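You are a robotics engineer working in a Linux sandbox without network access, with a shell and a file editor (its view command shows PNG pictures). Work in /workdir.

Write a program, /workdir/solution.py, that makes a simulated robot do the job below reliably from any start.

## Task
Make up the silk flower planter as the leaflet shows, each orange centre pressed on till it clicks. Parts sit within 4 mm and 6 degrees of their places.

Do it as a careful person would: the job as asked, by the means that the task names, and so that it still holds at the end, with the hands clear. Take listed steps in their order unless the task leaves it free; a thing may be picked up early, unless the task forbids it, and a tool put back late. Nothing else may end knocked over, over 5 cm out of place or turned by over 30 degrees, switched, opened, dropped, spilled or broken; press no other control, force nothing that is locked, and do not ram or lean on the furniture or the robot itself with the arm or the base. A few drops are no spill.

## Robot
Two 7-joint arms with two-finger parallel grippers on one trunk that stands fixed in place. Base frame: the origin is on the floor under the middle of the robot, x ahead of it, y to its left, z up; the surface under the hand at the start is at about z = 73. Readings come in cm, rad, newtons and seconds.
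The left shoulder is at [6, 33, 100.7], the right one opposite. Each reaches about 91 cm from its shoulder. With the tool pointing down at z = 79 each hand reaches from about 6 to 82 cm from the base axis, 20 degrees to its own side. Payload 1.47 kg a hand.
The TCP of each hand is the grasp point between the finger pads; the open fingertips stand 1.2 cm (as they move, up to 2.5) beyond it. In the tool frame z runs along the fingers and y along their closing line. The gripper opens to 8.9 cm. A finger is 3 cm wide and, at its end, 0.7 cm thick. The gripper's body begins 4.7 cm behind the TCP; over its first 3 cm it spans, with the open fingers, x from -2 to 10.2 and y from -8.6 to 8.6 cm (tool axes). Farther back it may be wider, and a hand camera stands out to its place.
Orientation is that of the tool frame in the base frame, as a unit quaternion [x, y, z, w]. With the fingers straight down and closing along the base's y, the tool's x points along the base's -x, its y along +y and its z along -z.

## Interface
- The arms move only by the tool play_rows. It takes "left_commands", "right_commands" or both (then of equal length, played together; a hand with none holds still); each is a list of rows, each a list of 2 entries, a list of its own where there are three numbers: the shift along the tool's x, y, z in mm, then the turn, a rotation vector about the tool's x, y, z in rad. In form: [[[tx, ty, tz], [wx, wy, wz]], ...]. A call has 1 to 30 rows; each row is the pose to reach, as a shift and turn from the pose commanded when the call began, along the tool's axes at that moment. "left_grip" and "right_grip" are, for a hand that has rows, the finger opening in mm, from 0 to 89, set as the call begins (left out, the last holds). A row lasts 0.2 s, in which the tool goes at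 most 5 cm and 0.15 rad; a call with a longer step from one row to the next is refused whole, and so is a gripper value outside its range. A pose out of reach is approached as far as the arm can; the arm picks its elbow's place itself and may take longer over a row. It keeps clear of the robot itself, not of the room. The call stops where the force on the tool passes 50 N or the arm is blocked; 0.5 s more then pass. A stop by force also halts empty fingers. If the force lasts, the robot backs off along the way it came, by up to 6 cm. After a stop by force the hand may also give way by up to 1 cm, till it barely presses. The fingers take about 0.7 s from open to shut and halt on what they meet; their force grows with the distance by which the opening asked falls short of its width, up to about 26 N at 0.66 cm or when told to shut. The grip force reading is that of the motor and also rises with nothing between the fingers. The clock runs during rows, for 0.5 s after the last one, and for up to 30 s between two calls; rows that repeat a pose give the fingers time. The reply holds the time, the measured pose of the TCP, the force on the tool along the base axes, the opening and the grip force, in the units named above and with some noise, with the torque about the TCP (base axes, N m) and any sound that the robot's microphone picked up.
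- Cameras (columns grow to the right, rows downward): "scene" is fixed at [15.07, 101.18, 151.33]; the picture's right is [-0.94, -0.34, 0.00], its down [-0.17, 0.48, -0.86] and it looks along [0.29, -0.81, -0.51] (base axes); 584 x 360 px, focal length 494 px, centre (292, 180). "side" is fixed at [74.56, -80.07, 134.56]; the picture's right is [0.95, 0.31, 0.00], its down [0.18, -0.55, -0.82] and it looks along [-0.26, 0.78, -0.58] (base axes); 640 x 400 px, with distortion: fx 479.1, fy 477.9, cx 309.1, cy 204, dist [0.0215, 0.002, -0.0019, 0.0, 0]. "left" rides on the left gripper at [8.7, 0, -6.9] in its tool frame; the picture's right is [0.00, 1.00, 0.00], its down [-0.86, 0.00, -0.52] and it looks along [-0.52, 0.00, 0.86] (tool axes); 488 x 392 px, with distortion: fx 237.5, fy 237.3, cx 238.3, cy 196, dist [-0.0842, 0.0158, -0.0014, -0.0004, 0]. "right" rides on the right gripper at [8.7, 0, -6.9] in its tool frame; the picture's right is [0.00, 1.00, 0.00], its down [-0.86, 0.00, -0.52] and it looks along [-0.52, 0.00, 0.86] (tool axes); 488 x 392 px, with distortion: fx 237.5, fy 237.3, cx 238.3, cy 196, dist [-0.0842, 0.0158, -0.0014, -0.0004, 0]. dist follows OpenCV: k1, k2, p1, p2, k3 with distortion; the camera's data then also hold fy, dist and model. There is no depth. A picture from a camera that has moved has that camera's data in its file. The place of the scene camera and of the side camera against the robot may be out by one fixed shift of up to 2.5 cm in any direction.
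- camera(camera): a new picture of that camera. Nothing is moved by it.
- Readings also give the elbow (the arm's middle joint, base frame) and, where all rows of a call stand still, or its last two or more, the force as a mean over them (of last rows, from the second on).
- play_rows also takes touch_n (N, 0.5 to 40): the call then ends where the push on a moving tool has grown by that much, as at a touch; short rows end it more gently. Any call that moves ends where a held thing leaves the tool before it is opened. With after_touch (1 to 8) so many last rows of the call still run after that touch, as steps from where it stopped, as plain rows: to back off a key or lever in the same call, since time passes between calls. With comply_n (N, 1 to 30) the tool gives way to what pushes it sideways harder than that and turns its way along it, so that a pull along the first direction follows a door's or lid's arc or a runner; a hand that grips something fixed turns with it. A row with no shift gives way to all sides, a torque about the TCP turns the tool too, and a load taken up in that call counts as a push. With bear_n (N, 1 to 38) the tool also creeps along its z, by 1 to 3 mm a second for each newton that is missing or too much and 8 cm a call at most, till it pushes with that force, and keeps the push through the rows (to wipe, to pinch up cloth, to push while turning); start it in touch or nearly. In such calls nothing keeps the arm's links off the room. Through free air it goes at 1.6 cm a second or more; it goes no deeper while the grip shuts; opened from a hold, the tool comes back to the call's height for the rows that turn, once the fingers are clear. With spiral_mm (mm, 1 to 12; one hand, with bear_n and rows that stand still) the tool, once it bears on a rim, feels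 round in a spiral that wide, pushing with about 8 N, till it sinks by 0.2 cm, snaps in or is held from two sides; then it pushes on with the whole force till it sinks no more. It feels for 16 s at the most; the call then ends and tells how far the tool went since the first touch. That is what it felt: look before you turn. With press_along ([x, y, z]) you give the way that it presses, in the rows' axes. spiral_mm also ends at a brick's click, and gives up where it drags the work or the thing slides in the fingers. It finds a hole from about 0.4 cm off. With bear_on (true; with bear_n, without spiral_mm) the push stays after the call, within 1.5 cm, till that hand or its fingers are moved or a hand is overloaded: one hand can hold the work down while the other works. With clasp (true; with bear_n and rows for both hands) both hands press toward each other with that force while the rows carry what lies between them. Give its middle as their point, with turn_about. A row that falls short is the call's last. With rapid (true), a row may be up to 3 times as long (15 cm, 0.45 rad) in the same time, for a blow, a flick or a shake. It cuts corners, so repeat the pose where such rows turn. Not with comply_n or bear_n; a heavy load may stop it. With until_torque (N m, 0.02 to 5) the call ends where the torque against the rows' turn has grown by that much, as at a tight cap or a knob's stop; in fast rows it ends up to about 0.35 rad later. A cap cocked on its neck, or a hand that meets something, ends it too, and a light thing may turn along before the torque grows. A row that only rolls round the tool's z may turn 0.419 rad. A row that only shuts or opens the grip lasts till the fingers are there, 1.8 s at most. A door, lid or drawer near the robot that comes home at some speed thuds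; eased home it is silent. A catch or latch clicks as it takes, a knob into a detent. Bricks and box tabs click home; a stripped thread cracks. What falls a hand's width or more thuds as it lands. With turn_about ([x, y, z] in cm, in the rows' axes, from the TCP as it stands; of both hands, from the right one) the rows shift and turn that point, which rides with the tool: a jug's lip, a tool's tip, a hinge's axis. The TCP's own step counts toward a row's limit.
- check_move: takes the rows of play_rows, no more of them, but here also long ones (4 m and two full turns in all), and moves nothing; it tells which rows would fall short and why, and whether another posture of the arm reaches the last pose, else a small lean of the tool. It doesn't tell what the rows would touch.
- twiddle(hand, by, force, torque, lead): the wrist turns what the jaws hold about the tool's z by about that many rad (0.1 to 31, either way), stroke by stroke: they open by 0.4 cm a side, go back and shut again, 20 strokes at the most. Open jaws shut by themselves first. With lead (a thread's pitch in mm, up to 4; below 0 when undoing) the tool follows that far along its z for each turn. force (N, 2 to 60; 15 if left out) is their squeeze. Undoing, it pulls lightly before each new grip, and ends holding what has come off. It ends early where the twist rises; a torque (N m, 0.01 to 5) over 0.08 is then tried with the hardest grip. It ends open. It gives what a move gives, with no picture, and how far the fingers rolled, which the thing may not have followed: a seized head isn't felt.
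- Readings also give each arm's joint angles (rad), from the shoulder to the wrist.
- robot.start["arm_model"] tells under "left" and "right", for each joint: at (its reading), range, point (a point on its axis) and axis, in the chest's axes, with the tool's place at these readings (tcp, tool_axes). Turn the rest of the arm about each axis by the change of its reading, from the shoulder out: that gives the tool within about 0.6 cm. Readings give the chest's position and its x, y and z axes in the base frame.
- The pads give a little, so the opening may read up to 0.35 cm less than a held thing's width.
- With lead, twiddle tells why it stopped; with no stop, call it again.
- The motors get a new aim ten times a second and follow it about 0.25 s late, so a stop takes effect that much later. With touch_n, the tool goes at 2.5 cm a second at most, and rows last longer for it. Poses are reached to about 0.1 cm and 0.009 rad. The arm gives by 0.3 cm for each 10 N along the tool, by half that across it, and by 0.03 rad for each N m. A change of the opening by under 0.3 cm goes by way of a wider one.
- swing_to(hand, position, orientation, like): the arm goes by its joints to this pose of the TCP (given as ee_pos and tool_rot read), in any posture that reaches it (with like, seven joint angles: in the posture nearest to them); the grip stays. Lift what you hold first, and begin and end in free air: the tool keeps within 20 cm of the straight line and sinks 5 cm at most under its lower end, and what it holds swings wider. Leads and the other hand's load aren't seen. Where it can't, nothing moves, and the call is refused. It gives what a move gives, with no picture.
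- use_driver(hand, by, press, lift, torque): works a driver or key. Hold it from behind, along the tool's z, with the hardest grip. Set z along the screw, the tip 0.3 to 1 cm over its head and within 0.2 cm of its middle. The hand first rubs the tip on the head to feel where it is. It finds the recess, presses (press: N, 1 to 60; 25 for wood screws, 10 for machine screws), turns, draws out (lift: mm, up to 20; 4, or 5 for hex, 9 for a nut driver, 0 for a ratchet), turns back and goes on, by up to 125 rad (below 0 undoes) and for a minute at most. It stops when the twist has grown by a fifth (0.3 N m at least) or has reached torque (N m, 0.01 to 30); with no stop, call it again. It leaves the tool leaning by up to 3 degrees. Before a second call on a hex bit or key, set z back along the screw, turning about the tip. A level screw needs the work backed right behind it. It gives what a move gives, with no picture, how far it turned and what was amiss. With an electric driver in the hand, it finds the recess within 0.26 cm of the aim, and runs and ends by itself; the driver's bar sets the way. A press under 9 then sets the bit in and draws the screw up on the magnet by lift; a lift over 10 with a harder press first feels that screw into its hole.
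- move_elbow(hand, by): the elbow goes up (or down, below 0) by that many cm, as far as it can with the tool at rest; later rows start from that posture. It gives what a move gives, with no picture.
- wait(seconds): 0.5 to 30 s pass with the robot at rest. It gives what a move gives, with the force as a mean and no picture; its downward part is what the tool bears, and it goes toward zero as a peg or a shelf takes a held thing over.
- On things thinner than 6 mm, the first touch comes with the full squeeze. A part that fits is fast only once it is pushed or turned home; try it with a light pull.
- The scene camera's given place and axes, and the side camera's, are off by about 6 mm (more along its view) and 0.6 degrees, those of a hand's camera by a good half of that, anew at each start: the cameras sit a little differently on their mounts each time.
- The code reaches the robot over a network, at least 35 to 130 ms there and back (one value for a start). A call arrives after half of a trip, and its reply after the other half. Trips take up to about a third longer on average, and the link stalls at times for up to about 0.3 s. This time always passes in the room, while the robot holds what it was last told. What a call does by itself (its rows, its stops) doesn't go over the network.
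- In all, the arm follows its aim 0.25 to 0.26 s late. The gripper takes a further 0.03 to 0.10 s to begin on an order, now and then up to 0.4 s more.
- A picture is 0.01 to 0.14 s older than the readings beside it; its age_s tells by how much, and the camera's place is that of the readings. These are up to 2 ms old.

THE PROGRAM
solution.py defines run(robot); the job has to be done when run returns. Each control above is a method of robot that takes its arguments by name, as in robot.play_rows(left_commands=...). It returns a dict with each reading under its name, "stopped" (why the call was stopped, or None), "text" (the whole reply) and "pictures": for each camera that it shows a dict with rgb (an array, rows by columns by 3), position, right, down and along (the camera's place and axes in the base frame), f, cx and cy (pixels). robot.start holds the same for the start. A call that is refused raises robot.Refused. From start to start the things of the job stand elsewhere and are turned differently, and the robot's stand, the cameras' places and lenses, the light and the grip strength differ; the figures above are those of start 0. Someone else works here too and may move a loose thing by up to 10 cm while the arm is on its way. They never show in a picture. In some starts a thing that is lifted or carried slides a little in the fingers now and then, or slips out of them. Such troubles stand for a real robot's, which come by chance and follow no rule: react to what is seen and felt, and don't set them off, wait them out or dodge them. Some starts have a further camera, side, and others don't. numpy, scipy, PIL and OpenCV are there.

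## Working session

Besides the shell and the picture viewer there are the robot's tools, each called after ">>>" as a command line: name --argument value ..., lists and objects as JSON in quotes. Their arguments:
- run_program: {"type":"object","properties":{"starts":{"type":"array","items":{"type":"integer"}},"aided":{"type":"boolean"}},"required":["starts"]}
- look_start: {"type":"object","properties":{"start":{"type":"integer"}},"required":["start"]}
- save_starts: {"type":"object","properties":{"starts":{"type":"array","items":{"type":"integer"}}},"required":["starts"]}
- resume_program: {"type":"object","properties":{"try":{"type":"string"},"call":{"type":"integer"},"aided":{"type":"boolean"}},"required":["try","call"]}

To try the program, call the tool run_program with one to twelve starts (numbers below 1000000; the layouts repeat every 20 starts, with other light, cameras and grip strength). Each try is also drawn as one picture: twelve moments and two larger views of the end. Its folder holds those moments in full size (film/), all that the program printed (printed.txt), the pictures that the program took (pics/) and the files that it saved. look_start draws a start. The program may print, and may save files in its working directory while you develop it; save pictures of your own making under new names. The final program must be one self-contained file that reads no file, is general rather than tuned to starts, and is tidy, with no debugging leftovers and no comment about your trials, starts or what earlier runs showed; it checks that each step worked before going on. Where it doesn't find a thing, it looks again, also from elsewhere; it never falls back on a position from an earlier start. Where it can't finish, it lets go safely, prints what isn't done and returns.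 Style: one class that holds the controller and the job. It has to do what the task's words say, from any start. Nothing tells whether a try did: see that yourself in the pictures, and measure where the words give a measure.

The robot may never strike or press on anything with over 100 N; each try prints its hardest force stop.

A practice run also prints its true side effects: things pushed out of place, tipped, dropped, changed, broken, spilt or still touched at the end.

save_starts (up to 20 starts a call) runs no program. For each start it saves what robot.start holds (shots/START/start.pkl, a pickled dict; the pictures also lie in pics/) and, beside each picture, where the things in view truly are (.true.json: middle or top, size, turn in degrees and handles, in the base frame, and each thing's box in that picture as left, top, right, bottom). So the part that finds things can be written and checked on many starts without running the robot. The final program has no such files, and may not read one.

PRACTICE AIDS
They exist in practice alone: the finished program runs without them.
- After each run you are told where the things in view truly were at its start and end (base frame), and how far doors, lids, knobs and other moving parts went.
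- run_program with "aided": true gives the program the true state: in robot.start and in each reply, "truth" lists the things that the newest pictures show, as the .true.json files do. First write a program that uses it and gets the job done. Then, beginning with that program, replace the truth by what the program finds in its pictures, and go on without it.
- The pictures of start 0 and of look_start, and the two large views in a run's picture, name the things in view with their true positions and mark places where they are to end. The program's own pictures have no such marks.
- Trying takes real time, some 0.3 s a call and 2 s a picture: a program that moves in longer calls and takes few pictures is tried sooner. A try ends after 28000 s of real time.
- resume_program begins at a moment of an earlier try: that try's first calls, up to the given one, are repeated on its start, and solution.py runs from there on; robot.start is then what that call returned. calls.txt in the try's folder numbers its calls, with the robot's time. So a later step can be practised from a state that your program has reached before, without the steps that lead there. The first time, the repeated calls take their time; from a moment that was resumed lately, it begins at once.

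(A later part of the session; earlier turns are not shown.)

```bash
cd /workdir; cat src/b_move.py; cat src/c_see.py
```

```text
class PlanterMaker:
    """Drives the arms, reads the hand cameras and does the job."""

    def __init__(self, robot):
        self.robot = robot
        self.reading = robot.start
        self.mounts = {hand: np.zeros(6) for hand in SIDE}
        self.offsets = {hand: np.zeros(3) for hand in SIDE}
        self.wood = {}
        self.table = TABLE_Z
        self.planter = self.rack = self.clutter = self.bare = None
        self.parts = []
        self.held = None
        self.heard = ""
        self.hand = "right"
        self.aim, self.pose = {}, {}
        for hand in SIDE:
            self.aim[hand] = at, axes = self.tool(hand)
            self.pose[hand] = np.r_[at, Rotation.from_matrix(axes * [-1, 1, -1]).as_euler("ZYX", degrees=True) * [1, -1, 1]]

    # ---------------------------------------------------------------- moving

    def tool(self, hand):
        """The measured place and axes of a hand's TCP."""
        return (np.array(self.reading[hand + "_ee_pos"]) - self.offsets[hand],
                Rotation.from_quat(self.reading[hand + "_tool_rot"]).as_matrix())

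    def opening(self):
        return self.reading[self.hand + "_grip_width"]

    def rows(self, poses):
        at, axes = self.aim[self.hand]
        return [[(10 * (pose[:3] - at) @ axes).tolist(), Rotation.from_matrix(axes.T @ tool_axes(pose[3:])).as_rotvec().tolist()]
                for pose in poses]

    def play(self, poses, opening=None, touch=None):
        """Takes the working hand through the poses, one a row. Returns False if it was stopped."""
        hand = self.hand
        while len(poses):
            count = 30 if np.ptp(np.vstack([self.pose[hand], poses[:30]])[:, 3:], axis=0).sum() < 160 else 20
            chunk, poses = poses[:count], poses[count:]
            order = {hand + "_commands": self.rows(chunk)}
            if opening is not None:
                order[hand + "_grip"] = 10 * float(opening)
            if touch:
                order["touch_n"] = touch
            self.reading = self.robot.play_rows(**order)
            self.heard += str(self.reading.get("heard") or "")
            at, axes = self.tool(hand)
            if self.reading["stopped"] or not poses.size and np.linalg.norm(at - chunk[-1][:3]) > 1.0:
                pose = self.nearest_on(np.vstack([self.pose[hand], chunk]), at, axes)
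                on_course = np.linalg.norm(pose[:3] - at) < 0.4
                self.pose[hand] = pose if on_course else np.r_[at, pose[3:]]
                self.aim[hand] = (pose[:3], tool_axes(pose[3:])) if on_course else (at, axes)
                return False
            self.pose[hand] = chunk[-1]
            self.aim[hand] = chunk[-1][:3], tool_axes(chunk[-1][3:])
        if not touch:
            self.trim_aim()
        return True

    def trim_aim(self):
        """Takes up some of the drift between the pose thought to be commanded and the readings."""
        (at, axes), (aim_at, aim_axes) = self.tool(self.hand), self.aim[self.hand]
        turn = Rotation.from_matrix(axes @ aim_axes.T).as_rotvec()
        self.aim[self.hand] = aim_at + 0.65 * (at - aim_at), Rotation.from_rotvec(0.3 * turn).as_matrix() @ aim_axes

    @staticmethod
    def nearest_on(course, at, axes):
        """The pose on a course of poses that is nearest to this place and these axes."""
        poses = np.vstack([np.linspace(a, b, 25) for a, b in zip(course, course[1:])])
        turned = np.linalg.norm(tool_axes(poses[:, 3:]) - axes, axis=(1, 2))
        return poses[np.argmin(np.linalg.norm(poses[:, :3] - at, axis=1) + 3 * turned)]

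    def steps(self, corners, stride):
        """Rows from the hand's pose through these corners, easing off at the end."""
        poses = [self.pose[self.hand]]
        for corner in corners:
            change = corner - poses[-1]
            count = np.ceil(max(np.linalg.norm(change[:3]) / stride, np.linalg.norm(change[3:]) / 7.5) - 1e-6)
            poses += list(np.linspace(poses[-1], corner, int(count) + 1)[1:])
        if len(poses) > 1 and stride > 0.5:
            poses.insert(-1, 0.25 * poses[-2] + 0.75 * poses[-1])
        return np.array(poses[1:] + poses[-1:])

    def slide(self, pose, stride=1.5, opening=None, touch=None):
        """Goes straight to a pose near by. Returns False if the hand was stopped."""
        return self.play(self.steps([pose], stride), opening, touch)

    def settle(self, pose):
        """Homes in on a pose in free air."""
        for _ in range(3):
            if np.linalg.norm(self.tool(self.hand)[0] - pose[:3]) < 0.15 and np.allclose(self.pose[self.hand], pose):
                return
            self.slide(pose, 0.4)

    def set_fingers(self, opening):
        self.play(np.array([self.pose[self.hand]] * (1 if opening == 0 else 3)), opening)

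    def travel(self, goal, opening=None):
        """Goes to a pose through free air: over the obstacles, once they are known."""
        corners = [goal] if self.clutter is None else self.route(goal, opening)
        if not self.play(self.steps(corners, 3.0 if self.held else 4.0), opening):
            reason = self.reading["stopped"]
            self.set_fingers(None)
            if not self.held or self.gripping():
                raise RuntimeError(f"the {self.hand} arm was stopped on its way: {reason}")

    def gripping(self):
        return self.opening() > 0.5 * self.held.width

    def use(self, hand):
        """Makes this the working hand, with the other at rest out of its way."""
        if hand != self.hand:
            self.travel(REST[self.hand], FULL_OPENING)
            self.hand = hand

    @staticmethod
    def stretch(hand, poses):
        """Distance from the shoulder to the wrist joint at each pose."""
        fingers = tool_axes(poses[..., 3:])[..., 2]
        span = SHOULDER[hand] - poses[..., :3] + 24.7 * fingers
        along = np.sum(span * fingers, axis=-1)
        return np.hypot(along, np.sqrt(np.sum(span * span, axis=-1) - along ** 2) - 7.6)

    @staticmethod
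    def wound(hand, poses):
        """The poses with their yaws put into the one turn that the arm's last joint has."""
        outward = bearing(poses[:, :2] - SHOULDER[hand][:2])
        poses = poses.copy()
        poses[:, 3] = outward + SIDE[hand] * ((SIDE[hand] * (poses[:, 3] - outward)) % 360)
        return poses

    def within_reach(self, hand, poses):
        """Which poses suit the arm's length and last joint and keep off the arm at rest."""
        stretch = self.stretch(hand, poses)
        twist = SIDE[hand] * (poses[:, 3] - bearing(poses[:, :2] - SHOULDER[hand][:2]))
        apart = SIDE[hand] * poses[:, 1] > -np.interp(poses[:, 0], [30, 50], [16, 30])
        return (stretch < REACH) & (stretch > 17) & (twist > 8) & (twist < 352) & apart

    # ---------------------------------------------------------------- pictures

    def photograph(self):
        """Takes a picture with the working hand's camera and frees it of distortion."""
        hand = self.hand
        picture = self.robot.camera(camera=hand)["pictures"][hand]
        lens = np.array([[picture["f"], 0, picture["cx"]],
                         [0, picture.get("fy", picture["f"]), picture["cy"]], [0, 0, 1.0]])
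        rgb = np.asarray(picture["rgb"], np.float32)
        maps = cv2.initUndistortRectifyMap(lens, np.array(picture.get("dist", [0.0] * 5)), None, lens,
                                           rgb.shape[1::-1], cv2.CV_32FC1)
        rgb = cv2.remap(cv2.GaussianBlur(rgb, (0, 0), 0.6), *maps, cv2.INTER_LINEAR)
        u, _, vt = np.linalg.svd(np.column_stack([picture["right"], picture["down"], picture["along"]]))
        view = Record(hand=hand, log=np.log(rgb + 6), lens=lens, given_axes=u @ vt, masks={},
                      given_origin=np.array(picture["position"], float))
        view.open = self.past_gripper(view, self.opening())
        self.mount(view, self.mounts[hand])
        return view

    def mount(self, view, correction):
        """Sets a picture's camera pose from the given one, the mount's error and the arm's offset."""
        view.origin = view.given_origin + view.given_axes @ correction[:3] - self.offsets[view.hand]
        view.axes = view.given_axes @ Rotation.from_rotvec(correction[3:]).as_matrix()

    @staticmethod
    def past_gripper(view, opening):
        """Mask of the pixels that the hand's own gripper leaves free."""
        cos, sin = np.cos(np.radians(CAMERA_LEAN)), np.sin(np.radians(CAMERA_LEAN))
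        axes = np.array([[0, -cos, -sin], [1, 0, 0], [0, -sin, cos]])
        mask = np.ones(view.log.shape[:2], np.uint8)
        tip, inner = fingertip(opening), opening / 2 - 0.15
        for side in (1, -1):
            for outline in (((0, 0.2), (1.1, 0.2), (1.9, -1.2), (1.9, -4.5), (0, -4.5)),
                            ((0, -3.0), (2.6, -3.0), (5.6, -6.0), (5.6, -8.0), (0, -8.0))):
                corners = np.array([(x, side * (inner + y), tip + z) for y, z in outline for x in (-1.7, 1.7)])
                pixels = (corners - CAMERA) @ axes @ view.lens.T
                cv2.fillConvexPoly(mask, cv2.convexHull((pixels[:, :2] / pixels[:, 2:]).astype(np.int32)), 0)
        mask[int(view.lens[1, 2] + 0.6 * view.lens[1, 1]):] = 0
        return mask.astype(np.float32)

    @staticmethod
    def project(view, points):
        pixels = (points - view.origin) @ view.axes @ view.lens.T
        return pixels[..., :2] / np.maximum(pixels[..., 2:], 1e-3)

    def sample(self, view, image, points):
        """Values of an image of this view at a two-dimensional array of points in space."""
        pixels = self.project(view, points).astype(np.float32)
        return cv2.remap(image, pixels[..., 0], pixels[..., 1], cv2.INTER_LINEAR)

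    def balance(self, views):
        """Takes the table's colour, the commonest warm one, as each camera's reference."""
        for hand in {view.hand for view in views}:
            log = np.vstack([view.log[::3, ::3][view.open[::3, ::3] > 0] for view in views if view.hand == hand])
            warm = log[(log[:, 0] - log[:, 1] > 0.08) & (log[:, 1] - log[:, 2] > 0.15) & (log[:, 0] > 4.0)]
            chroma = np.diff(warm, axis=1)
            counts, *edges = np.histogram2d(*chroma.T, bins=100, range=[(-1, 0), (-1, 0)])
            peak = np.unravel_index(ndimage.gaussian_filter(counts, 2.5).argmax(), counts.shape)
            near = np.linalg.norm(chroma - [edges[0][peak[0]], edges[1][peak[1]]], axis=1) < 0.08
            self.wood[hand] = np.median(warm[near], axis=0)

    def mask(self, view, colour):
        """How surely each pixel shows this colour, the table or the planter's moss."""
        if colour not in view.masks:
            log = view.log - self.wood[view.hand]
            a, b = log[..., 0] - log[..., 1], log[..., 1] - log[..., 2]
            hue, strength = np.degrees(np.arctan2(b, a)), np.hypot(a, b)
            if colour == "table":
                warmth = 0.6 * a + 0.8 * b
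                mask = (abs(0.6 * b - 0.8 * a) < 0.07) & (warmth > -0.13) & (warmth < 0.25) & (log[..., 1] > -1.0)
                mask = cv2.morphologyEx(mask.astype(np.uint8), cv2.MORPH_OPEN, np.ones((4, 4), np.uint8))
            elif colour == "moss":
                mask = (abs(wrapped(hue - 160)) < 30) & (strength > 0.16) & (strength < 0.38)
            else:
                middle, spread, least = COLOURS[colour]
                if colour == "green":
                    moss = cv2.morphologyEx(self.mask(view, "moss"), cv2.MORPH_OPEN, np.ones((4, 4), np.uint8))
                    least = least + 0.27 * cv2.dilate(moss, np.ones((5, 5), np.uint8))
                mask = ramp(strength - least, 0.25) * ramp(spread - abs(wrapped(hue - middle)), 6)
            view.masks[colour] = (mask * view.open).astype(np.float32)
        return view.masks[colour]

    def votes(self, views, colour, height):
        """For each cell of the map, in how many views the point at this height shows the colour."""
        total = np.zeros(MAP_SHAPE, np.float32)
        for view in views:
            corner = np.r_[MAP_ORIGIN, self.table + height] - view.origin
            if corner[2] < -2:
                plane = view.lens @ view.axes.T @ np.column_stack([(0, MAP_CELL, 0), (MAP_CELL, 0, 0), corner])
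                total += cv2.warpPerspective(self.mask(view, colour), plane, MAP_SHAPE[::-1],
                                             flags=cv2.INTER_LINEAR | cv2.WARP_INVERSE_MAP)
        return total

    def patches(self, views, colour, heights, least):
        """Map points of each patch that shows the colour at all these heights, and hardly ever the table."""
        showing = np.ones(MAP_SHAPE, bool)
        for height in heights:
            seen = self.votes(views, colour, height)
            showing &= (seen >= least) & (seen > 3 * self.votes(views, "table", height))
        labels, count = ndimage.label(showing, np.ones((3, 3)))
        return [np.argwhere(labels == label + 1) * MAP_CELL + MAP_ORIGIN for label in range(count)]

    def round_middle(self, view, guess, inner, outer, search):
        """Finds the middle of level concentric rings near the guess, and how unround they look."""
        turn = np.linspace(0, 2 * np.pi, 40, endpoint=False)
        rings = np.arange(inner, outer, 0.05)[:, None, None] * np.c_[np.cos(turn), np.sin(turn), 0 * turn]
        if self.sample(view, view.open, guess + rings).min() < 1:
            return guess, np.inf

        def uneven(shift):
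            values = self.sample(view, view.log, guess + np.r_[shift, 0] + rings)
            return ((values - values.mean(1, keepdims=True)) / (values.std((0, 1)).mean() + 0.01)).ravel()

        steps = np.arange(-search, search + 0.01, 0.15)
        shift = np.array(min(((x, y) for x in steps for y in steps), key=lambda s: np.mean(uneven(s) ** 2)))
        for _ in range(5):
            slope = np.column_stack([uneven(shift + e) - uneven(shift - e) for e in 0.03 * np.eye(2)]) / 0.06
            shift -= np.clip(np.linalg.lstsq(slope, uneven(shift), rcond=None)[0], -0.1, 0.1)
        return guess + np.r_[shift, 0], np.mean(uneven(shift) ** 2)

    def window(self, view, colour, points, margin, others):
        """An enlarged cut-out of a colour's mask round these points, or None if they are out of sight.

        What the other pieces cover there counts as unknown.
        """
        pixels = self.project(view, points)
        if self.sample(view, view.open, points[None]).mean() < 0.35:
            return None
        scale = view.lens[0, 0] / np.linalg.norm(points.mean(0) - view.origin)
        zoom = max(1.0, 22 / scale)
        low = pixels.min(0) - 1.3 * margin * scale
        size = np.minimum((np.ptp(pixels, axis=0) + 2.6 * margin * scale) * zoom, 900).astype(int)
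        shift = np.c_[zoom * np.eye(2), -zoom * low]
        seen, free = (cv2.warpAffine(image, shift, tuple(size)) for image in (self.mask(view, colour), view.open))
        window = Record(view=view, low=low, zoom=zoom, seen=seen, area=(scale * zoom) ** 2)
        known = 1 - seen * cv2.dilate(self.outline(window, others), np.ones((7, 7), np.uint8))
        window.seen, window.free = seen * known, free * known
        window.gain = cv2.GaussianBlur(2 * window.seen - window.free, (0, 0), 2.0)
        return window

    def outline(self, window, pieces):
        """Draws convex pieces as they would show in the window."""
        drawn = np.zeros(window.seen.shape, np.uint8)
        for piece in pieces:
            pixels = np.clip((self.project(window.view, piece) - window.low) * window.zoom, -2000, 2000)
            cv2.fillConvexPoly(drawn, cv2.convexHull(np.rint(16 * pixels).astype(np.int32)), 1, shift=4)
        return drawn

    def fit(self, views, colour, posed, steps, margin, others=()):
        """Varies the arguments of posed, which gives a shape's pieces, till the shape covers the colour.

        Returns the arguments and the overlap (0 to 1) in each view that has the shape in sight.
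        """
        start = np.zeros(len(steps))
        windows = [self.window(view, colour, np.vstack(posed(start)), margin, others) for view in views]
        windows = [window for window in windows if window]
        if not windows:
            return start, np.zeros(1)

        def misfit(values):
            pieces = posed(values)
            cover = sum(np.vdot(self.outline(w, pieces).astype(np.float32), w.gain) / w.area for w in windows)
            return 0.3 * values @ values - cover

        best = start
        for size in (1.0, -0.3):
            best = minimize(misfit, best, method="Nelder-Mead", options={
                "initial_simplex": best + np.vstack([start, size * np.diag(steps)]),
                "xatol": 0.01, "fatol": 0.01, "maxfev": 30 * len(steps)}).x
        overlaps = []
        for window in windows:
            drawn = self.outline(window, posed(best))
            around = window.seen * cv2.dilate(drawn, np.ones((23, 23), np.uint8))
            inside = drawn * window.free
            overlaps.append(np.minimum(around, inside).sum() / (np.maximum(around, inside).sum() + 0.1 * drawn.sum() + 1))
        return best, np.array(overlaps)

    def pieces(self, part, at=None, axes=None):
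        """The pieces of a part that can show, in space: at its own place or at this one."""
        at, axes = (part.at, part.axes) if at is None else (at, axes)
        floor = self.table + (PLANTER_TOP if part.hole else RACK_TOP if part.kind == "stem" and axes[2, 2] > 0.9 else 0)
        return [np.maximum(at + piece @ axes.T, [-np.inf, -np.inf, floor]) for piece in KINDS[part.kind].shape]

    def lookalikes(self, part):
        """The pieces of the other known parts of the same colour round this one."""
        return [piece for other in self.parts for piece in self.pieces(other)
                if other is not part and other.colour == part.colour and np.linalg.norm(other.at - part.at) < 25]

    def measure(self, part, views, margin=0.8):
        """Fits a part's place, and its yaw if it has one, to the views. Returns the fitted copy."""
        long = part.kind in LENGTHS

        def pose(values):
            return part.at + [values[0], values[1], 0], spin(10 * values[2] if long else 0) @ part.axes

        best, overlaps = self.fit(views, part.colour, lambda values: self.pieces(part, *pose(values)),
                                  [margin / 3] * 2 + [0.5] * long, margin, self.lookalikes(part))
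        at, axes = pose(best)
        return Record(**{**vars(part), "at": at, "axes": axes, "overlap": np.percentile(overlaps, 65)})
```

```bash
cd /workdir; cat src/d_survey.py; cat src/e_plan.py
```

```text
    # ---------------------------------------------------------------- the scene

    def hole(self, name, planter=None):
        planter = planter or self.planter
        return planter.at + spin(planter.yaw) @ np.r_[HOLES[name], PLANTER_TOP]

    def spot_planter(self, views):
        """Finds the planter by its moss, and its front by the bow's hole."""
        for points in sorted(self.patches(views, "moss", [PLANTER_TOP], max(0.5, len(views) / 6)), key=len, reverse=True):
            middle, sides, angle = cv2.minAreaRect(points.astype(np.float32))
            if abs(max(sides) - 23.5) < 3 and abs(min(sides) - 7) < 2:
                across = angle if sides[0] < sides[1] else angle + 90
                ways = [Record(at=np.r_[middle, self.table], yaw=wrapped(across + turn)) for turn in (0, 180)]
                counts = [len(self.rings(views, way)) for way in ways]
                if max(counts) > 2 and max(counts) > 1.5 * min(counts):
                    return ways[np.argmax(counts)]
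        return None

    def rings(self, views, planter, search=0.75):
        """Where the rings of the planter's empty holes show: (view, hole, pixel) for each."""
        found = []
        for view in views:
            for name in HOLES:
                middle, unround = self.round_middle(view, self.hole(name, planter), 0.6, 1.15, search)
                moss = self.sample(view, self.mask(view, "moss"), middle + revolved((1.3, 0), (0.7, 0)).reshape(2, -1, 3))
                if unround < 0.2 and moss[0].mean() > 0.5 > moss[1].mean():
                    found.append((view, name, self.project(view, middle)))
        return found

    def calibrate(self, views):
        """Works out from the rings how each camera sits on its hand, and where the planter stands."""
        near = [view for view in views if np.linalg.norm(view.origin - self.planter.at) < 50]
        rings = self.rings(near, self.planter)
        if min(sum(view.hand == hand for view, _, _ in rings) for hand in SIDE) < 12:
            return False
        guess = self.planter

        def errors(values):
            self.mounts = {"left": values[:6], "right": values[6:12]}
            self.offsets = {"left": values[12:15], "right": -values[12:15]}
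            self.planter = Record(at=guess.at + values[15:18], yaw=guess.yaw + values[18])
            for view in views:
                self.mount(view, self.mounts[view.hand])
            misses = [self.project(view, self.hole(name)) - pixel for view, name, pixel in rings]
            return np.r_[np.ravel(misses), 0.2 * values[:15]]

        errors(least_squares(errors, np.zeros(19), loss="soft_l1", f_scale=0.3).x)
        self.table = self.planter.at[2]
        self.aim = {hand: (at - self.offsets[hand], axes) for hand, (at, axes) in self.aim.items()}
        return True

    def carve(self, views):
        """Maps what else stands on the table: it reaches up to where the table shows past it."""
        heights = np.zeros(MAP_SHAPE, np.float32)
        solid = np.ones(MAP_SHAPE, bool)
        for height in np.r_[0:3:0.5, 3:29:1.0]:
            heights[solid] = height
            solid &= self.votes(views, "table", height) < 1.2
        seen = heights == 0
        beyond_edge = ndimage.maximum_filter1d(np.cumsum(seen, axis=0), 61, axis=1) == 0
        before_edge = ndimage.minimum_filter1d(np.cumsum(seen, axis=0), 5, axis=1) == 0
        before_edge &= ndimage.binary_dilation(beyond_edge, np.ones((3, 1)), iterations=24)
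        known = self.widened(self.footprints(self.bulks()), 1.0) > 0
        heights[known | before_edge] = 0
        heights = cv2.morphologyEx(heights, cv2.MORPH_OPEN, np.ones((3, 3), np.uint8))
        boards = cv2.morphologyEx(np.sign(heights), cv2.MORPH_OPEN, np.ones((41, 101), np.uint8))
        boards = self.widened(boards, 1.0) > 0
        leaning = LEAFLET_SLOPE * (MAP_CELL * np.cumsum(boards, axis=0, dtype=np.float32) + 0.5)
        self.clutter = np.where(boards, np.minimum(self.widened(heights, 1.0), leaning), heights)
        self.bare = (seen | known) & ~before_edge

    def candidates(self, views, kind, colour):
        """Upright parts of a kind that the views show, the likeliest first."""
        form = KINDS[kind]
        foot = RACK_FLOOR if kind == "stem" else 0.0
        span = np.ptp(form.bulk[:, 0])
        heights = (4, 6, 8.5, 11.5) if kind == "stem" else [form.level]
        found = []
        for points in self.patches(views, colour, heights, min(1.5, len(views) / 2)):
            middle, sides, angle = cv2.minAreaRect(points.astype(np.float32))
            if not 0.6 * span - 1 < max(sides) < 1.3 * span + 1:
                continue
            at = np.r_[middle, self.table + foot]
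            part = Record(kind=kind, colour=colour, hole=None, at=at, axes=spin(angle + 90 * (sides[0] < sides[1])))
            heart, above = (at + revolved((0.3, height))[None] for height in (form.level, form.bulk[:, 2].max() + 3.5))
            showing = [view for view in views if self.sample(view, self.mask(view, colour), heart).mean() > 0.3]
            taller = [view for view in showing if self.sample(view, self.mask(view, colour), above).mean() > 0.5]
            if len(showing) >= min(2, len(views)) and (kind not in ("large", "small") or len(taller) < 0.75 * len(showing)):
                showing.sort(key=lambda view: np.linalg.norm(view.origin - at))
                found.append(self.measure(part, showing[:6]))
        return sorted(found, key=lambda part: -part.overlap)

    def collect(self, views):
        """Takes the likeliest candidates as the job's parts. Returns whether all were found."""
        self.parts = []
        found = [(part, count) for kind, colour, count in WANTED for part in self.candidates(views, kind, colour)]
        for part, count in sorted(found, key=lambda entry: -entry[0].overlap):
            alike = sum((other.kind, other.colour) == (part.kind, part.colour) for other in self.parts)
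            if part.overlap > 0.42 and alike < count and all(np.linalg.norm(other.at - part.at) > 2 for other in self.parts):
                self.parts.append(part)
        self.spot_rack(views)
        log('parts', [(p.kind, p.colour[:3], p.at[:2].round(1).tolist(), round(float(p.overlap), 2)) for p in self.parts])  #D
        return len(self.parts) == sum(count for _, _, count in WANTED)

    def spot_rack(self, views):
        """The rack lies along the row of its stems and reaches on to its one empty hole."""
        feet = np.array([part.at for part in self.parts if part.kind == "stem"])
        if len(feet) == 3:
            middle = np.r_[feet.mean(0)[:2], self.table]
            row = RACK_PITCH * np.linalg.svd(feet - feet.mean(0))[2][0]
            unround = [min(self.round_middle(view, middle + end * 2 * row + RACK_TOP * UP, 0.2, 1.0, 0.3)[1] for view in views)
                       for end in (1, -1)]
            middle += row / 2 * np.sign(unround[1] - unround[0])
            self.rack = middle + block(2 * RACK_PITCH, 2.2, 0, RACK_TOP) @ spin(bearing(row)).T

    def shoot(self, camera, yaw, pitch):
        """Takes a picture from this place of the camera, or as near to it as the arm reaches."""
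        angles = (yaw * SIDE[self.hand], pitch, 0)
        pose = np.r_[camera - tool_axes(angles) @ CAMERA, angles]
        while self.stretch(self.hand, pose) > REACH - 1:
            pose[:3] += 0.5 * heading(bearing(SHOULDER[self.hand] - pose[:3]))
        self.travel(pose, FULL_OPENING)
        return self.photograph()

    def survey(self):
        """Looks the table over with both hands: finds the planter, the parts and all that is in the way."""
        views = []
        self.use("left")
        for x, y in ((34, 31), (34, 6), (42, -8), (44, 20), (24, 8)):
            views.append(self.shoot([x, y, 109], 20 * (y > 15), 0))
            if len(views) > 1:
                self.balance(views)
                self.planter = self.spot_planter(views)
                if self.planter:
                    break
        else:
            raise RuntimeError("the planter was not found")
        for again in (0, 1):
            for hand in ("right", "left") if again else SIDE:
                self.use(hand)
                views += self.sweep(again)
            self.balance(views)
            if self.calibrate(views) and self.collect(views):
                self.carve(views)
                return
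        raise RuntimeError("not all the parts were found")

    def sweep(self, again):
        """Pictures of the hand's half of the table from high up, then of the planter from all sides."""
        side = SIDE[self.hand]
        x, y, _ = self.planter.at
        high = [] if side > 0 and not again else [((34, 31 * side, 109), 20, 0), ((34, 6 * side, 109), 0, 0)]
        high += [((x - 12, 14 * side, 110), 90, 0), ((x - 16, 22 * side, 112), 180, -20),
                 ((x + 14, y + 38 * side, 114), 180, -28), ((x + 10, y + 16 * side, 114), 165, -28),
                 ((x - 2, y + 52 * side, 110), 270, 0)]
        views = [self.shoot(np.add(camera, [-5 * again, -5 * again * side, 0]), yaw, pitch) for camera, yaw, pitch in high]
        for distance, yaw, pitch, lean in ((27, 270, 0, 26), (24, 170, -22, 9), (27, 90, -10, 11), (29, 20, 16, 42), (21, 0, 0, 21)):
            ray = np.sin(np.radians(lean)) * heading(yaw * side) - np.cos(np.radians(lean)) * UP
            views.append(self.shoot(self.planter.at + PLANTER_TOP * UP - (distance + 3 * again) * ray, yaw, pitch))
        return views

    # ---------------------------------------------------------------- planning

    def bulks(self, without=()):
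        """The room that the planter, the rack and the parts take, as sets of corner points."""
        bulks = [self.planter.at + block(4.2, 12.5, 0, 4.8) @ spin(self.planter.yaw).T]
        bulks += [] if self.rack is None else [self.rack]
        skipped = [id(part) for part in without] + ([id(self.held.part)] if self.held else [])
        return bulks + [part.at + KINDS[part.kind].bulk @ part.axes.T for part in self.parts if id(part) not in skipped]

    def footprints(self, bulks):
        """Height map of these bulks."""
        heights = np.zeros(MAP_SHAPE, np.float32)
        for bulk in sorted(bulks, key=lambda points: points[:, 2].max()):
            corners = np.rint(16 * (bulk[:, 1::-1] - MAP_ORIGIN[::-1]) / MAP_CELL).astype(np.int32)
            cv2.fillConvexPoly(heights, cv2.convexHull(corners), bulk[:, 2].max() - self.table, shift=4)
        return heights

    @staticmethod
    def widened(heights, margin):
        size = 2 * round(margin / MAP_CELL) + 1
        return cv2.dilate(heights, cv2.getStructuringElement(cv2.MORPH_ELLIPSE, (size, size)))

    def terrain(self, without=(), extra=()):
        """Height maps of all that stands on the table, grown by each of the margins."""
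        heights = np.maximum(self.clutter, self.footprints(self.bulks(without) + list(extra)))
        return [self.table + self.widened(heights + (heights > 0) * np.float32(margin / 2), margin) for margin in MARGINS]

    @staticmethod
    def shortfall(terrain, poses, opening, room, load=None):
        """How far each pose would have to rise for the gripper and its load to keep this much room."""
        points, fingers = gripper_points(opening)
        if load is not None:
            points, fingers = np.vstack([points, load]), np.r_[fingers, np.ones(len(load), bool)]
        world = poses[:, None, :3] + points @ tool_axes(poses[:, 3:]).transpose(0, 2, 1)
        index = cells(world)
        return np.max(np.where(fingers, terrain[room][index], terrain[room + 1][index] + 0.3) - world[..., 2], axis=1)

    def best_pose(self, hand, poses, terrain, openings, lift, costs=0.0):
        """The roomiest and easiest of the poses, as (cost, pose); the hand must also reach lift above it."""
        poses = self.wound(hand, np.asarray(poses, float))
        costs = costs + abs(poses[:, 3] - 20 * SIDE[hand]) / 150
        able = self.within_reach(hand, poses) & self.within_reach(hand, raised(poses, lift))
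        poses, costs = poses[able], costs[able]
        if not len(poses):
            return np.inf, None
        costs += 0.6 * np.maximum(self.stretch(hand, raised(poses, lift)) - REACH + 2, 0)
        for room, penalty in enumerate((np.inf, 2.5, 1.0)):
            tight = np.max([self.shortfall(terrain, poses, opening, room) for opening in openings], axis=0) > 0
            costs[tight] += penalty
        return costs.min(), poses[costs.argmin()]

    @staticmethod
    def grips(kind):
        """The ways to hold an upright part: by either hand at many pitches, a long part also by its ends.

        Each tells where the foot lies in the tool's frame, and the part's yaw against the hand's.
        """
        form = KINDS[kind]
        flat = form.hold - form.low < 1.0
        holds = [(form.width, form.width + form.gap, 0)]
        if kind in LENGTHS:
            holds.append((LENGTHS[kind], min(LENGTHS[kind] + 1.4, FULL_OPENING), 90))
        grips = []
        for (width, opening, turn), pitch, hand in product(holds, PITCHES, SIDE):
            between_wings = kind == "leaf" and not turn
            if between_wings and abs(pitch) > 16:
                continue
            aside = np.clip(pitch / 25, -0.8, 0.8) * (flat and not between_wings)
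            cos, sin = np.cos(np.radians(pitch)), np.sin(np.radians(pitch))
            depth = (form.hold - form.low - (1.5 - abs(aside)) * abs(sin)) / cos
            foot = np.array([aside + form.hold * sin, 0, fingertip(width) - depth + form.hold * cos])
            cost = abs(pitch) / (4 if between_wings else 8 if flat else 14) + turn / 30
            grips.append(Record(hand=hand, pitch=pitch, turn=turn, width=width, opening=opening, foot=foot, cost=cost))
        return grips

    @staticmethod
    def poses_for(grip, at, yaw=None):
        """The poses that put a gripped part's foot at this place, the part lying along the yaw if one is given."""
        yaws = np.arange(0, 360, 10) if yaw is None else yaw - grip.turn + np.array([0, 180])
        angles = np.array([(turn, grip.pitch, 0) for turn in yaws], float)
        return np.c_[at - tool_axes(angles) @ grip.foot, angles]

    def grasp(self, part, grip, terrain):
        """The best pose for taking a part with this grip, as (cost, pose)."""
        poses = self.poses_for(grip, part.at, bearing(part.axes[:, 0]) if part.kind in LENGTHS else None)
        return self.best_pose(grip.hand, poses, terrain, (grip.width, grip.opening), 3.5, grip.cost)

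    def setting(self, kind, grip, hole, terrain):
        """The best pose in which a part that is held so is let go at this hole, as (cost, pose)."""
        form = KINDS[kind]
        at = np.r_[self.hole(hole)[:2], self.table + form.seat + form.drop]
        poses = self.poses_for(grip, at, self.planter.yaw + 90 if kind in LENGTHS else None)
        lift = self.entry(kind) - at[2] + 3.5
        return self.best_pose(grip.hand, poses, terrain, (grip.width, min(grip.width + 0.8, FULL_OPENING)), lift)

    def entry(self, kind):
        """Height at which a part's foot meets the hole or the stem that takes it."""
        return self.table + (PLANTER_TOP if kind in ("bow", "stem") else STEM_TOP)

    def built(self, hole):
        return [part for part in self.parts if part.hole == hole]

    def choose(self, kind, holes):
        """Picks the next hole, the hardest first, with the part and the grip that suit it best.

        A plan that is not direct only brings the part to a better place for taking it.
        """
        grips = self.grips(kind)
        loose = [part for part in self.parts if part.kind == kind and not part.hole]
        taking = []
        for part in loose:
            terrain = self.terrain([part])
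            taking.append([self.grasp(part, grip, terrain)[0] + 0.3 * (grip.hand != self.hand) for grip in grips])
        plans = []
        for hole in holes:
            terrain = self.terrain(self.built(hole))
            giving = [self.setting(kind, grip, hole, terrain)[0] for grip in grips]
            detour = np.inf if kind == "stem" else min(give + grip.cost for give, grip in zip(giving, grips)) + 6
            options = [Record(cost=take + min(give, detour), part=part, grip=grip, hole=hole, direct=give <= detour)
                       for part, costs in zip(loose, taking) if part.colour == hole or part.colour not in FLOWERS
                       for grip, take, give in zip(grips, costs, giving)]
            plans.append(min(options, key=lambda plan: plan.cost))
        possible = [plan for plan in plans if np.isfinite(plan.cost)]
        if not possible:
            raise RuntimeError(f"no way was found to take a {kind} to its place")
        return max(possible, key=lambda plan: (plan.direct, plan.cost))

    def route(self, goal, opening=None):
        """Corners of a way to the goal: up, over the obstacles as low as is safe, and down."""
        hand, start = self.hand, self.pose[self.hand]
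        terrain = [np.maximum(heights, self.table + 2.0) for heights in self.terrain()]
        load = None
        if self.held:
            load = self.held.foot + KINDS[self.held.part.kind].bulk @ self.held.axes.T
        openings = {self.opening(), opening or self.opening()}
        ways = []
        for pulls in ((0, 0), (0, 8), (8, 0), (8, 8), (16, 16), (26, 26)):
            bends = [pose + np.r_[pull * heading(bearing(SHOULDER[hand] - pose[:3])), 0, 0, 0] for pose, pull in zip((start, goal), pulls)]
            way = [start]
            for corner in bends + [goal]:
                count = np.ceil(np.linalg.norm((corner - way[-1]) * [1, 1, 0, 0.2, 0.2, 0.2]) / 1.0)
                way += list(np.linspace(way[-1], corner, int(count) + 1)[1:])
            way = np.array(way + [goal] * (len(way) == 1))
            need = way[:, 2] + np.max([self.shortfall(terrain, way, min(size, FULL_OPENING), 2, load) for size in openings], axis=0)
            need = ndimage.maximum_filter1d(need, 3) + 0.6
            need[[0, -1]] = np.maximum(need[[0, -1]], [start[2], goal[2]])
            way[:, 2] = self.arch(need)
            over = max(self.stretch(hand, way).max() - REACH - 0.5, 0)
            ways.append((20 * over + way[:, 2].max() + 0.25 * sum(pulls), way))
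        way = min(ways, key=lambda entry: entry[0])[1]
        if self.stretch(hand, way).max() > REACH + 0.8:
            raise RuntimeError(f"the {hand} arm has no way to {goal[:3].round()}")
        bent = np.linalg.norm(np.diff(way, 2, axis=0), axis=1) > 1e-4
        return [way[0], *way[1:-1][bent], way[-1], goal]

    @staticmethod
    def arch(heights):
        """The lowest concave line that keeps above these heights."""
        index = np.arange(len(heights))
        corners = [0]
        while corners[-1] < index[-1]:
            last = corners[-1]
            corners.append(last + 1 + np.argmax((heights[last + 1:] - heights[last]) / (index[last + 1:] - last) + 1e-9 * index[last + 1:]))
        return np.interp(index, corners, heights[corners])

    @staticmethod
    def hidden(point, eye, terrain):
        """For how long a stretch the line of sight to a point runs through other things."""
        line = np.linspace(point, eye, 50)[1:]
        return np.mean(terrain[1][cells(line)] > line[:, 2] + 0.3) * np.linalg.norm(eye - point)

    def vantage(self, point, yaw, lean, distance, terrain, opening=FULL_OPENING, pitch=0):
        """A pose from which the working hand's camera sees the point, looking about along this yaw and lean."""
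        poses, costs = [], []
        for turn, slant, extra in product((0, 15, -15, 30, -30, 50, -50, 75, -75, 110, -110, 180), (4, 16, 28, 40, 52), (0, 5, 12)):
            ray = np.sin(np.radians(slant)) * heading(yaw + turn) - np.cos(np.radians(slant)) * UP
            cost = min(self.hidden(point, point - distance * ray, terrain), 6) + abs(turn) / 30 + abs(slant - lean) / 25 + extra / 4
            for tilt in (slant - 28, slant - 18, slant - 8):
                angles = (yaw + turn, tilt, 0)
                poses.append(np.r_[point - (distance + extra) * ray - tool_axes(angles) @ CAMERA, angles])
                costs.append(cost + abs(tilt - pitch) / 40)
        return self.best_pose(self.hand, poses, terrain, (opening,), 1.0, np.array(costs))[1]
```

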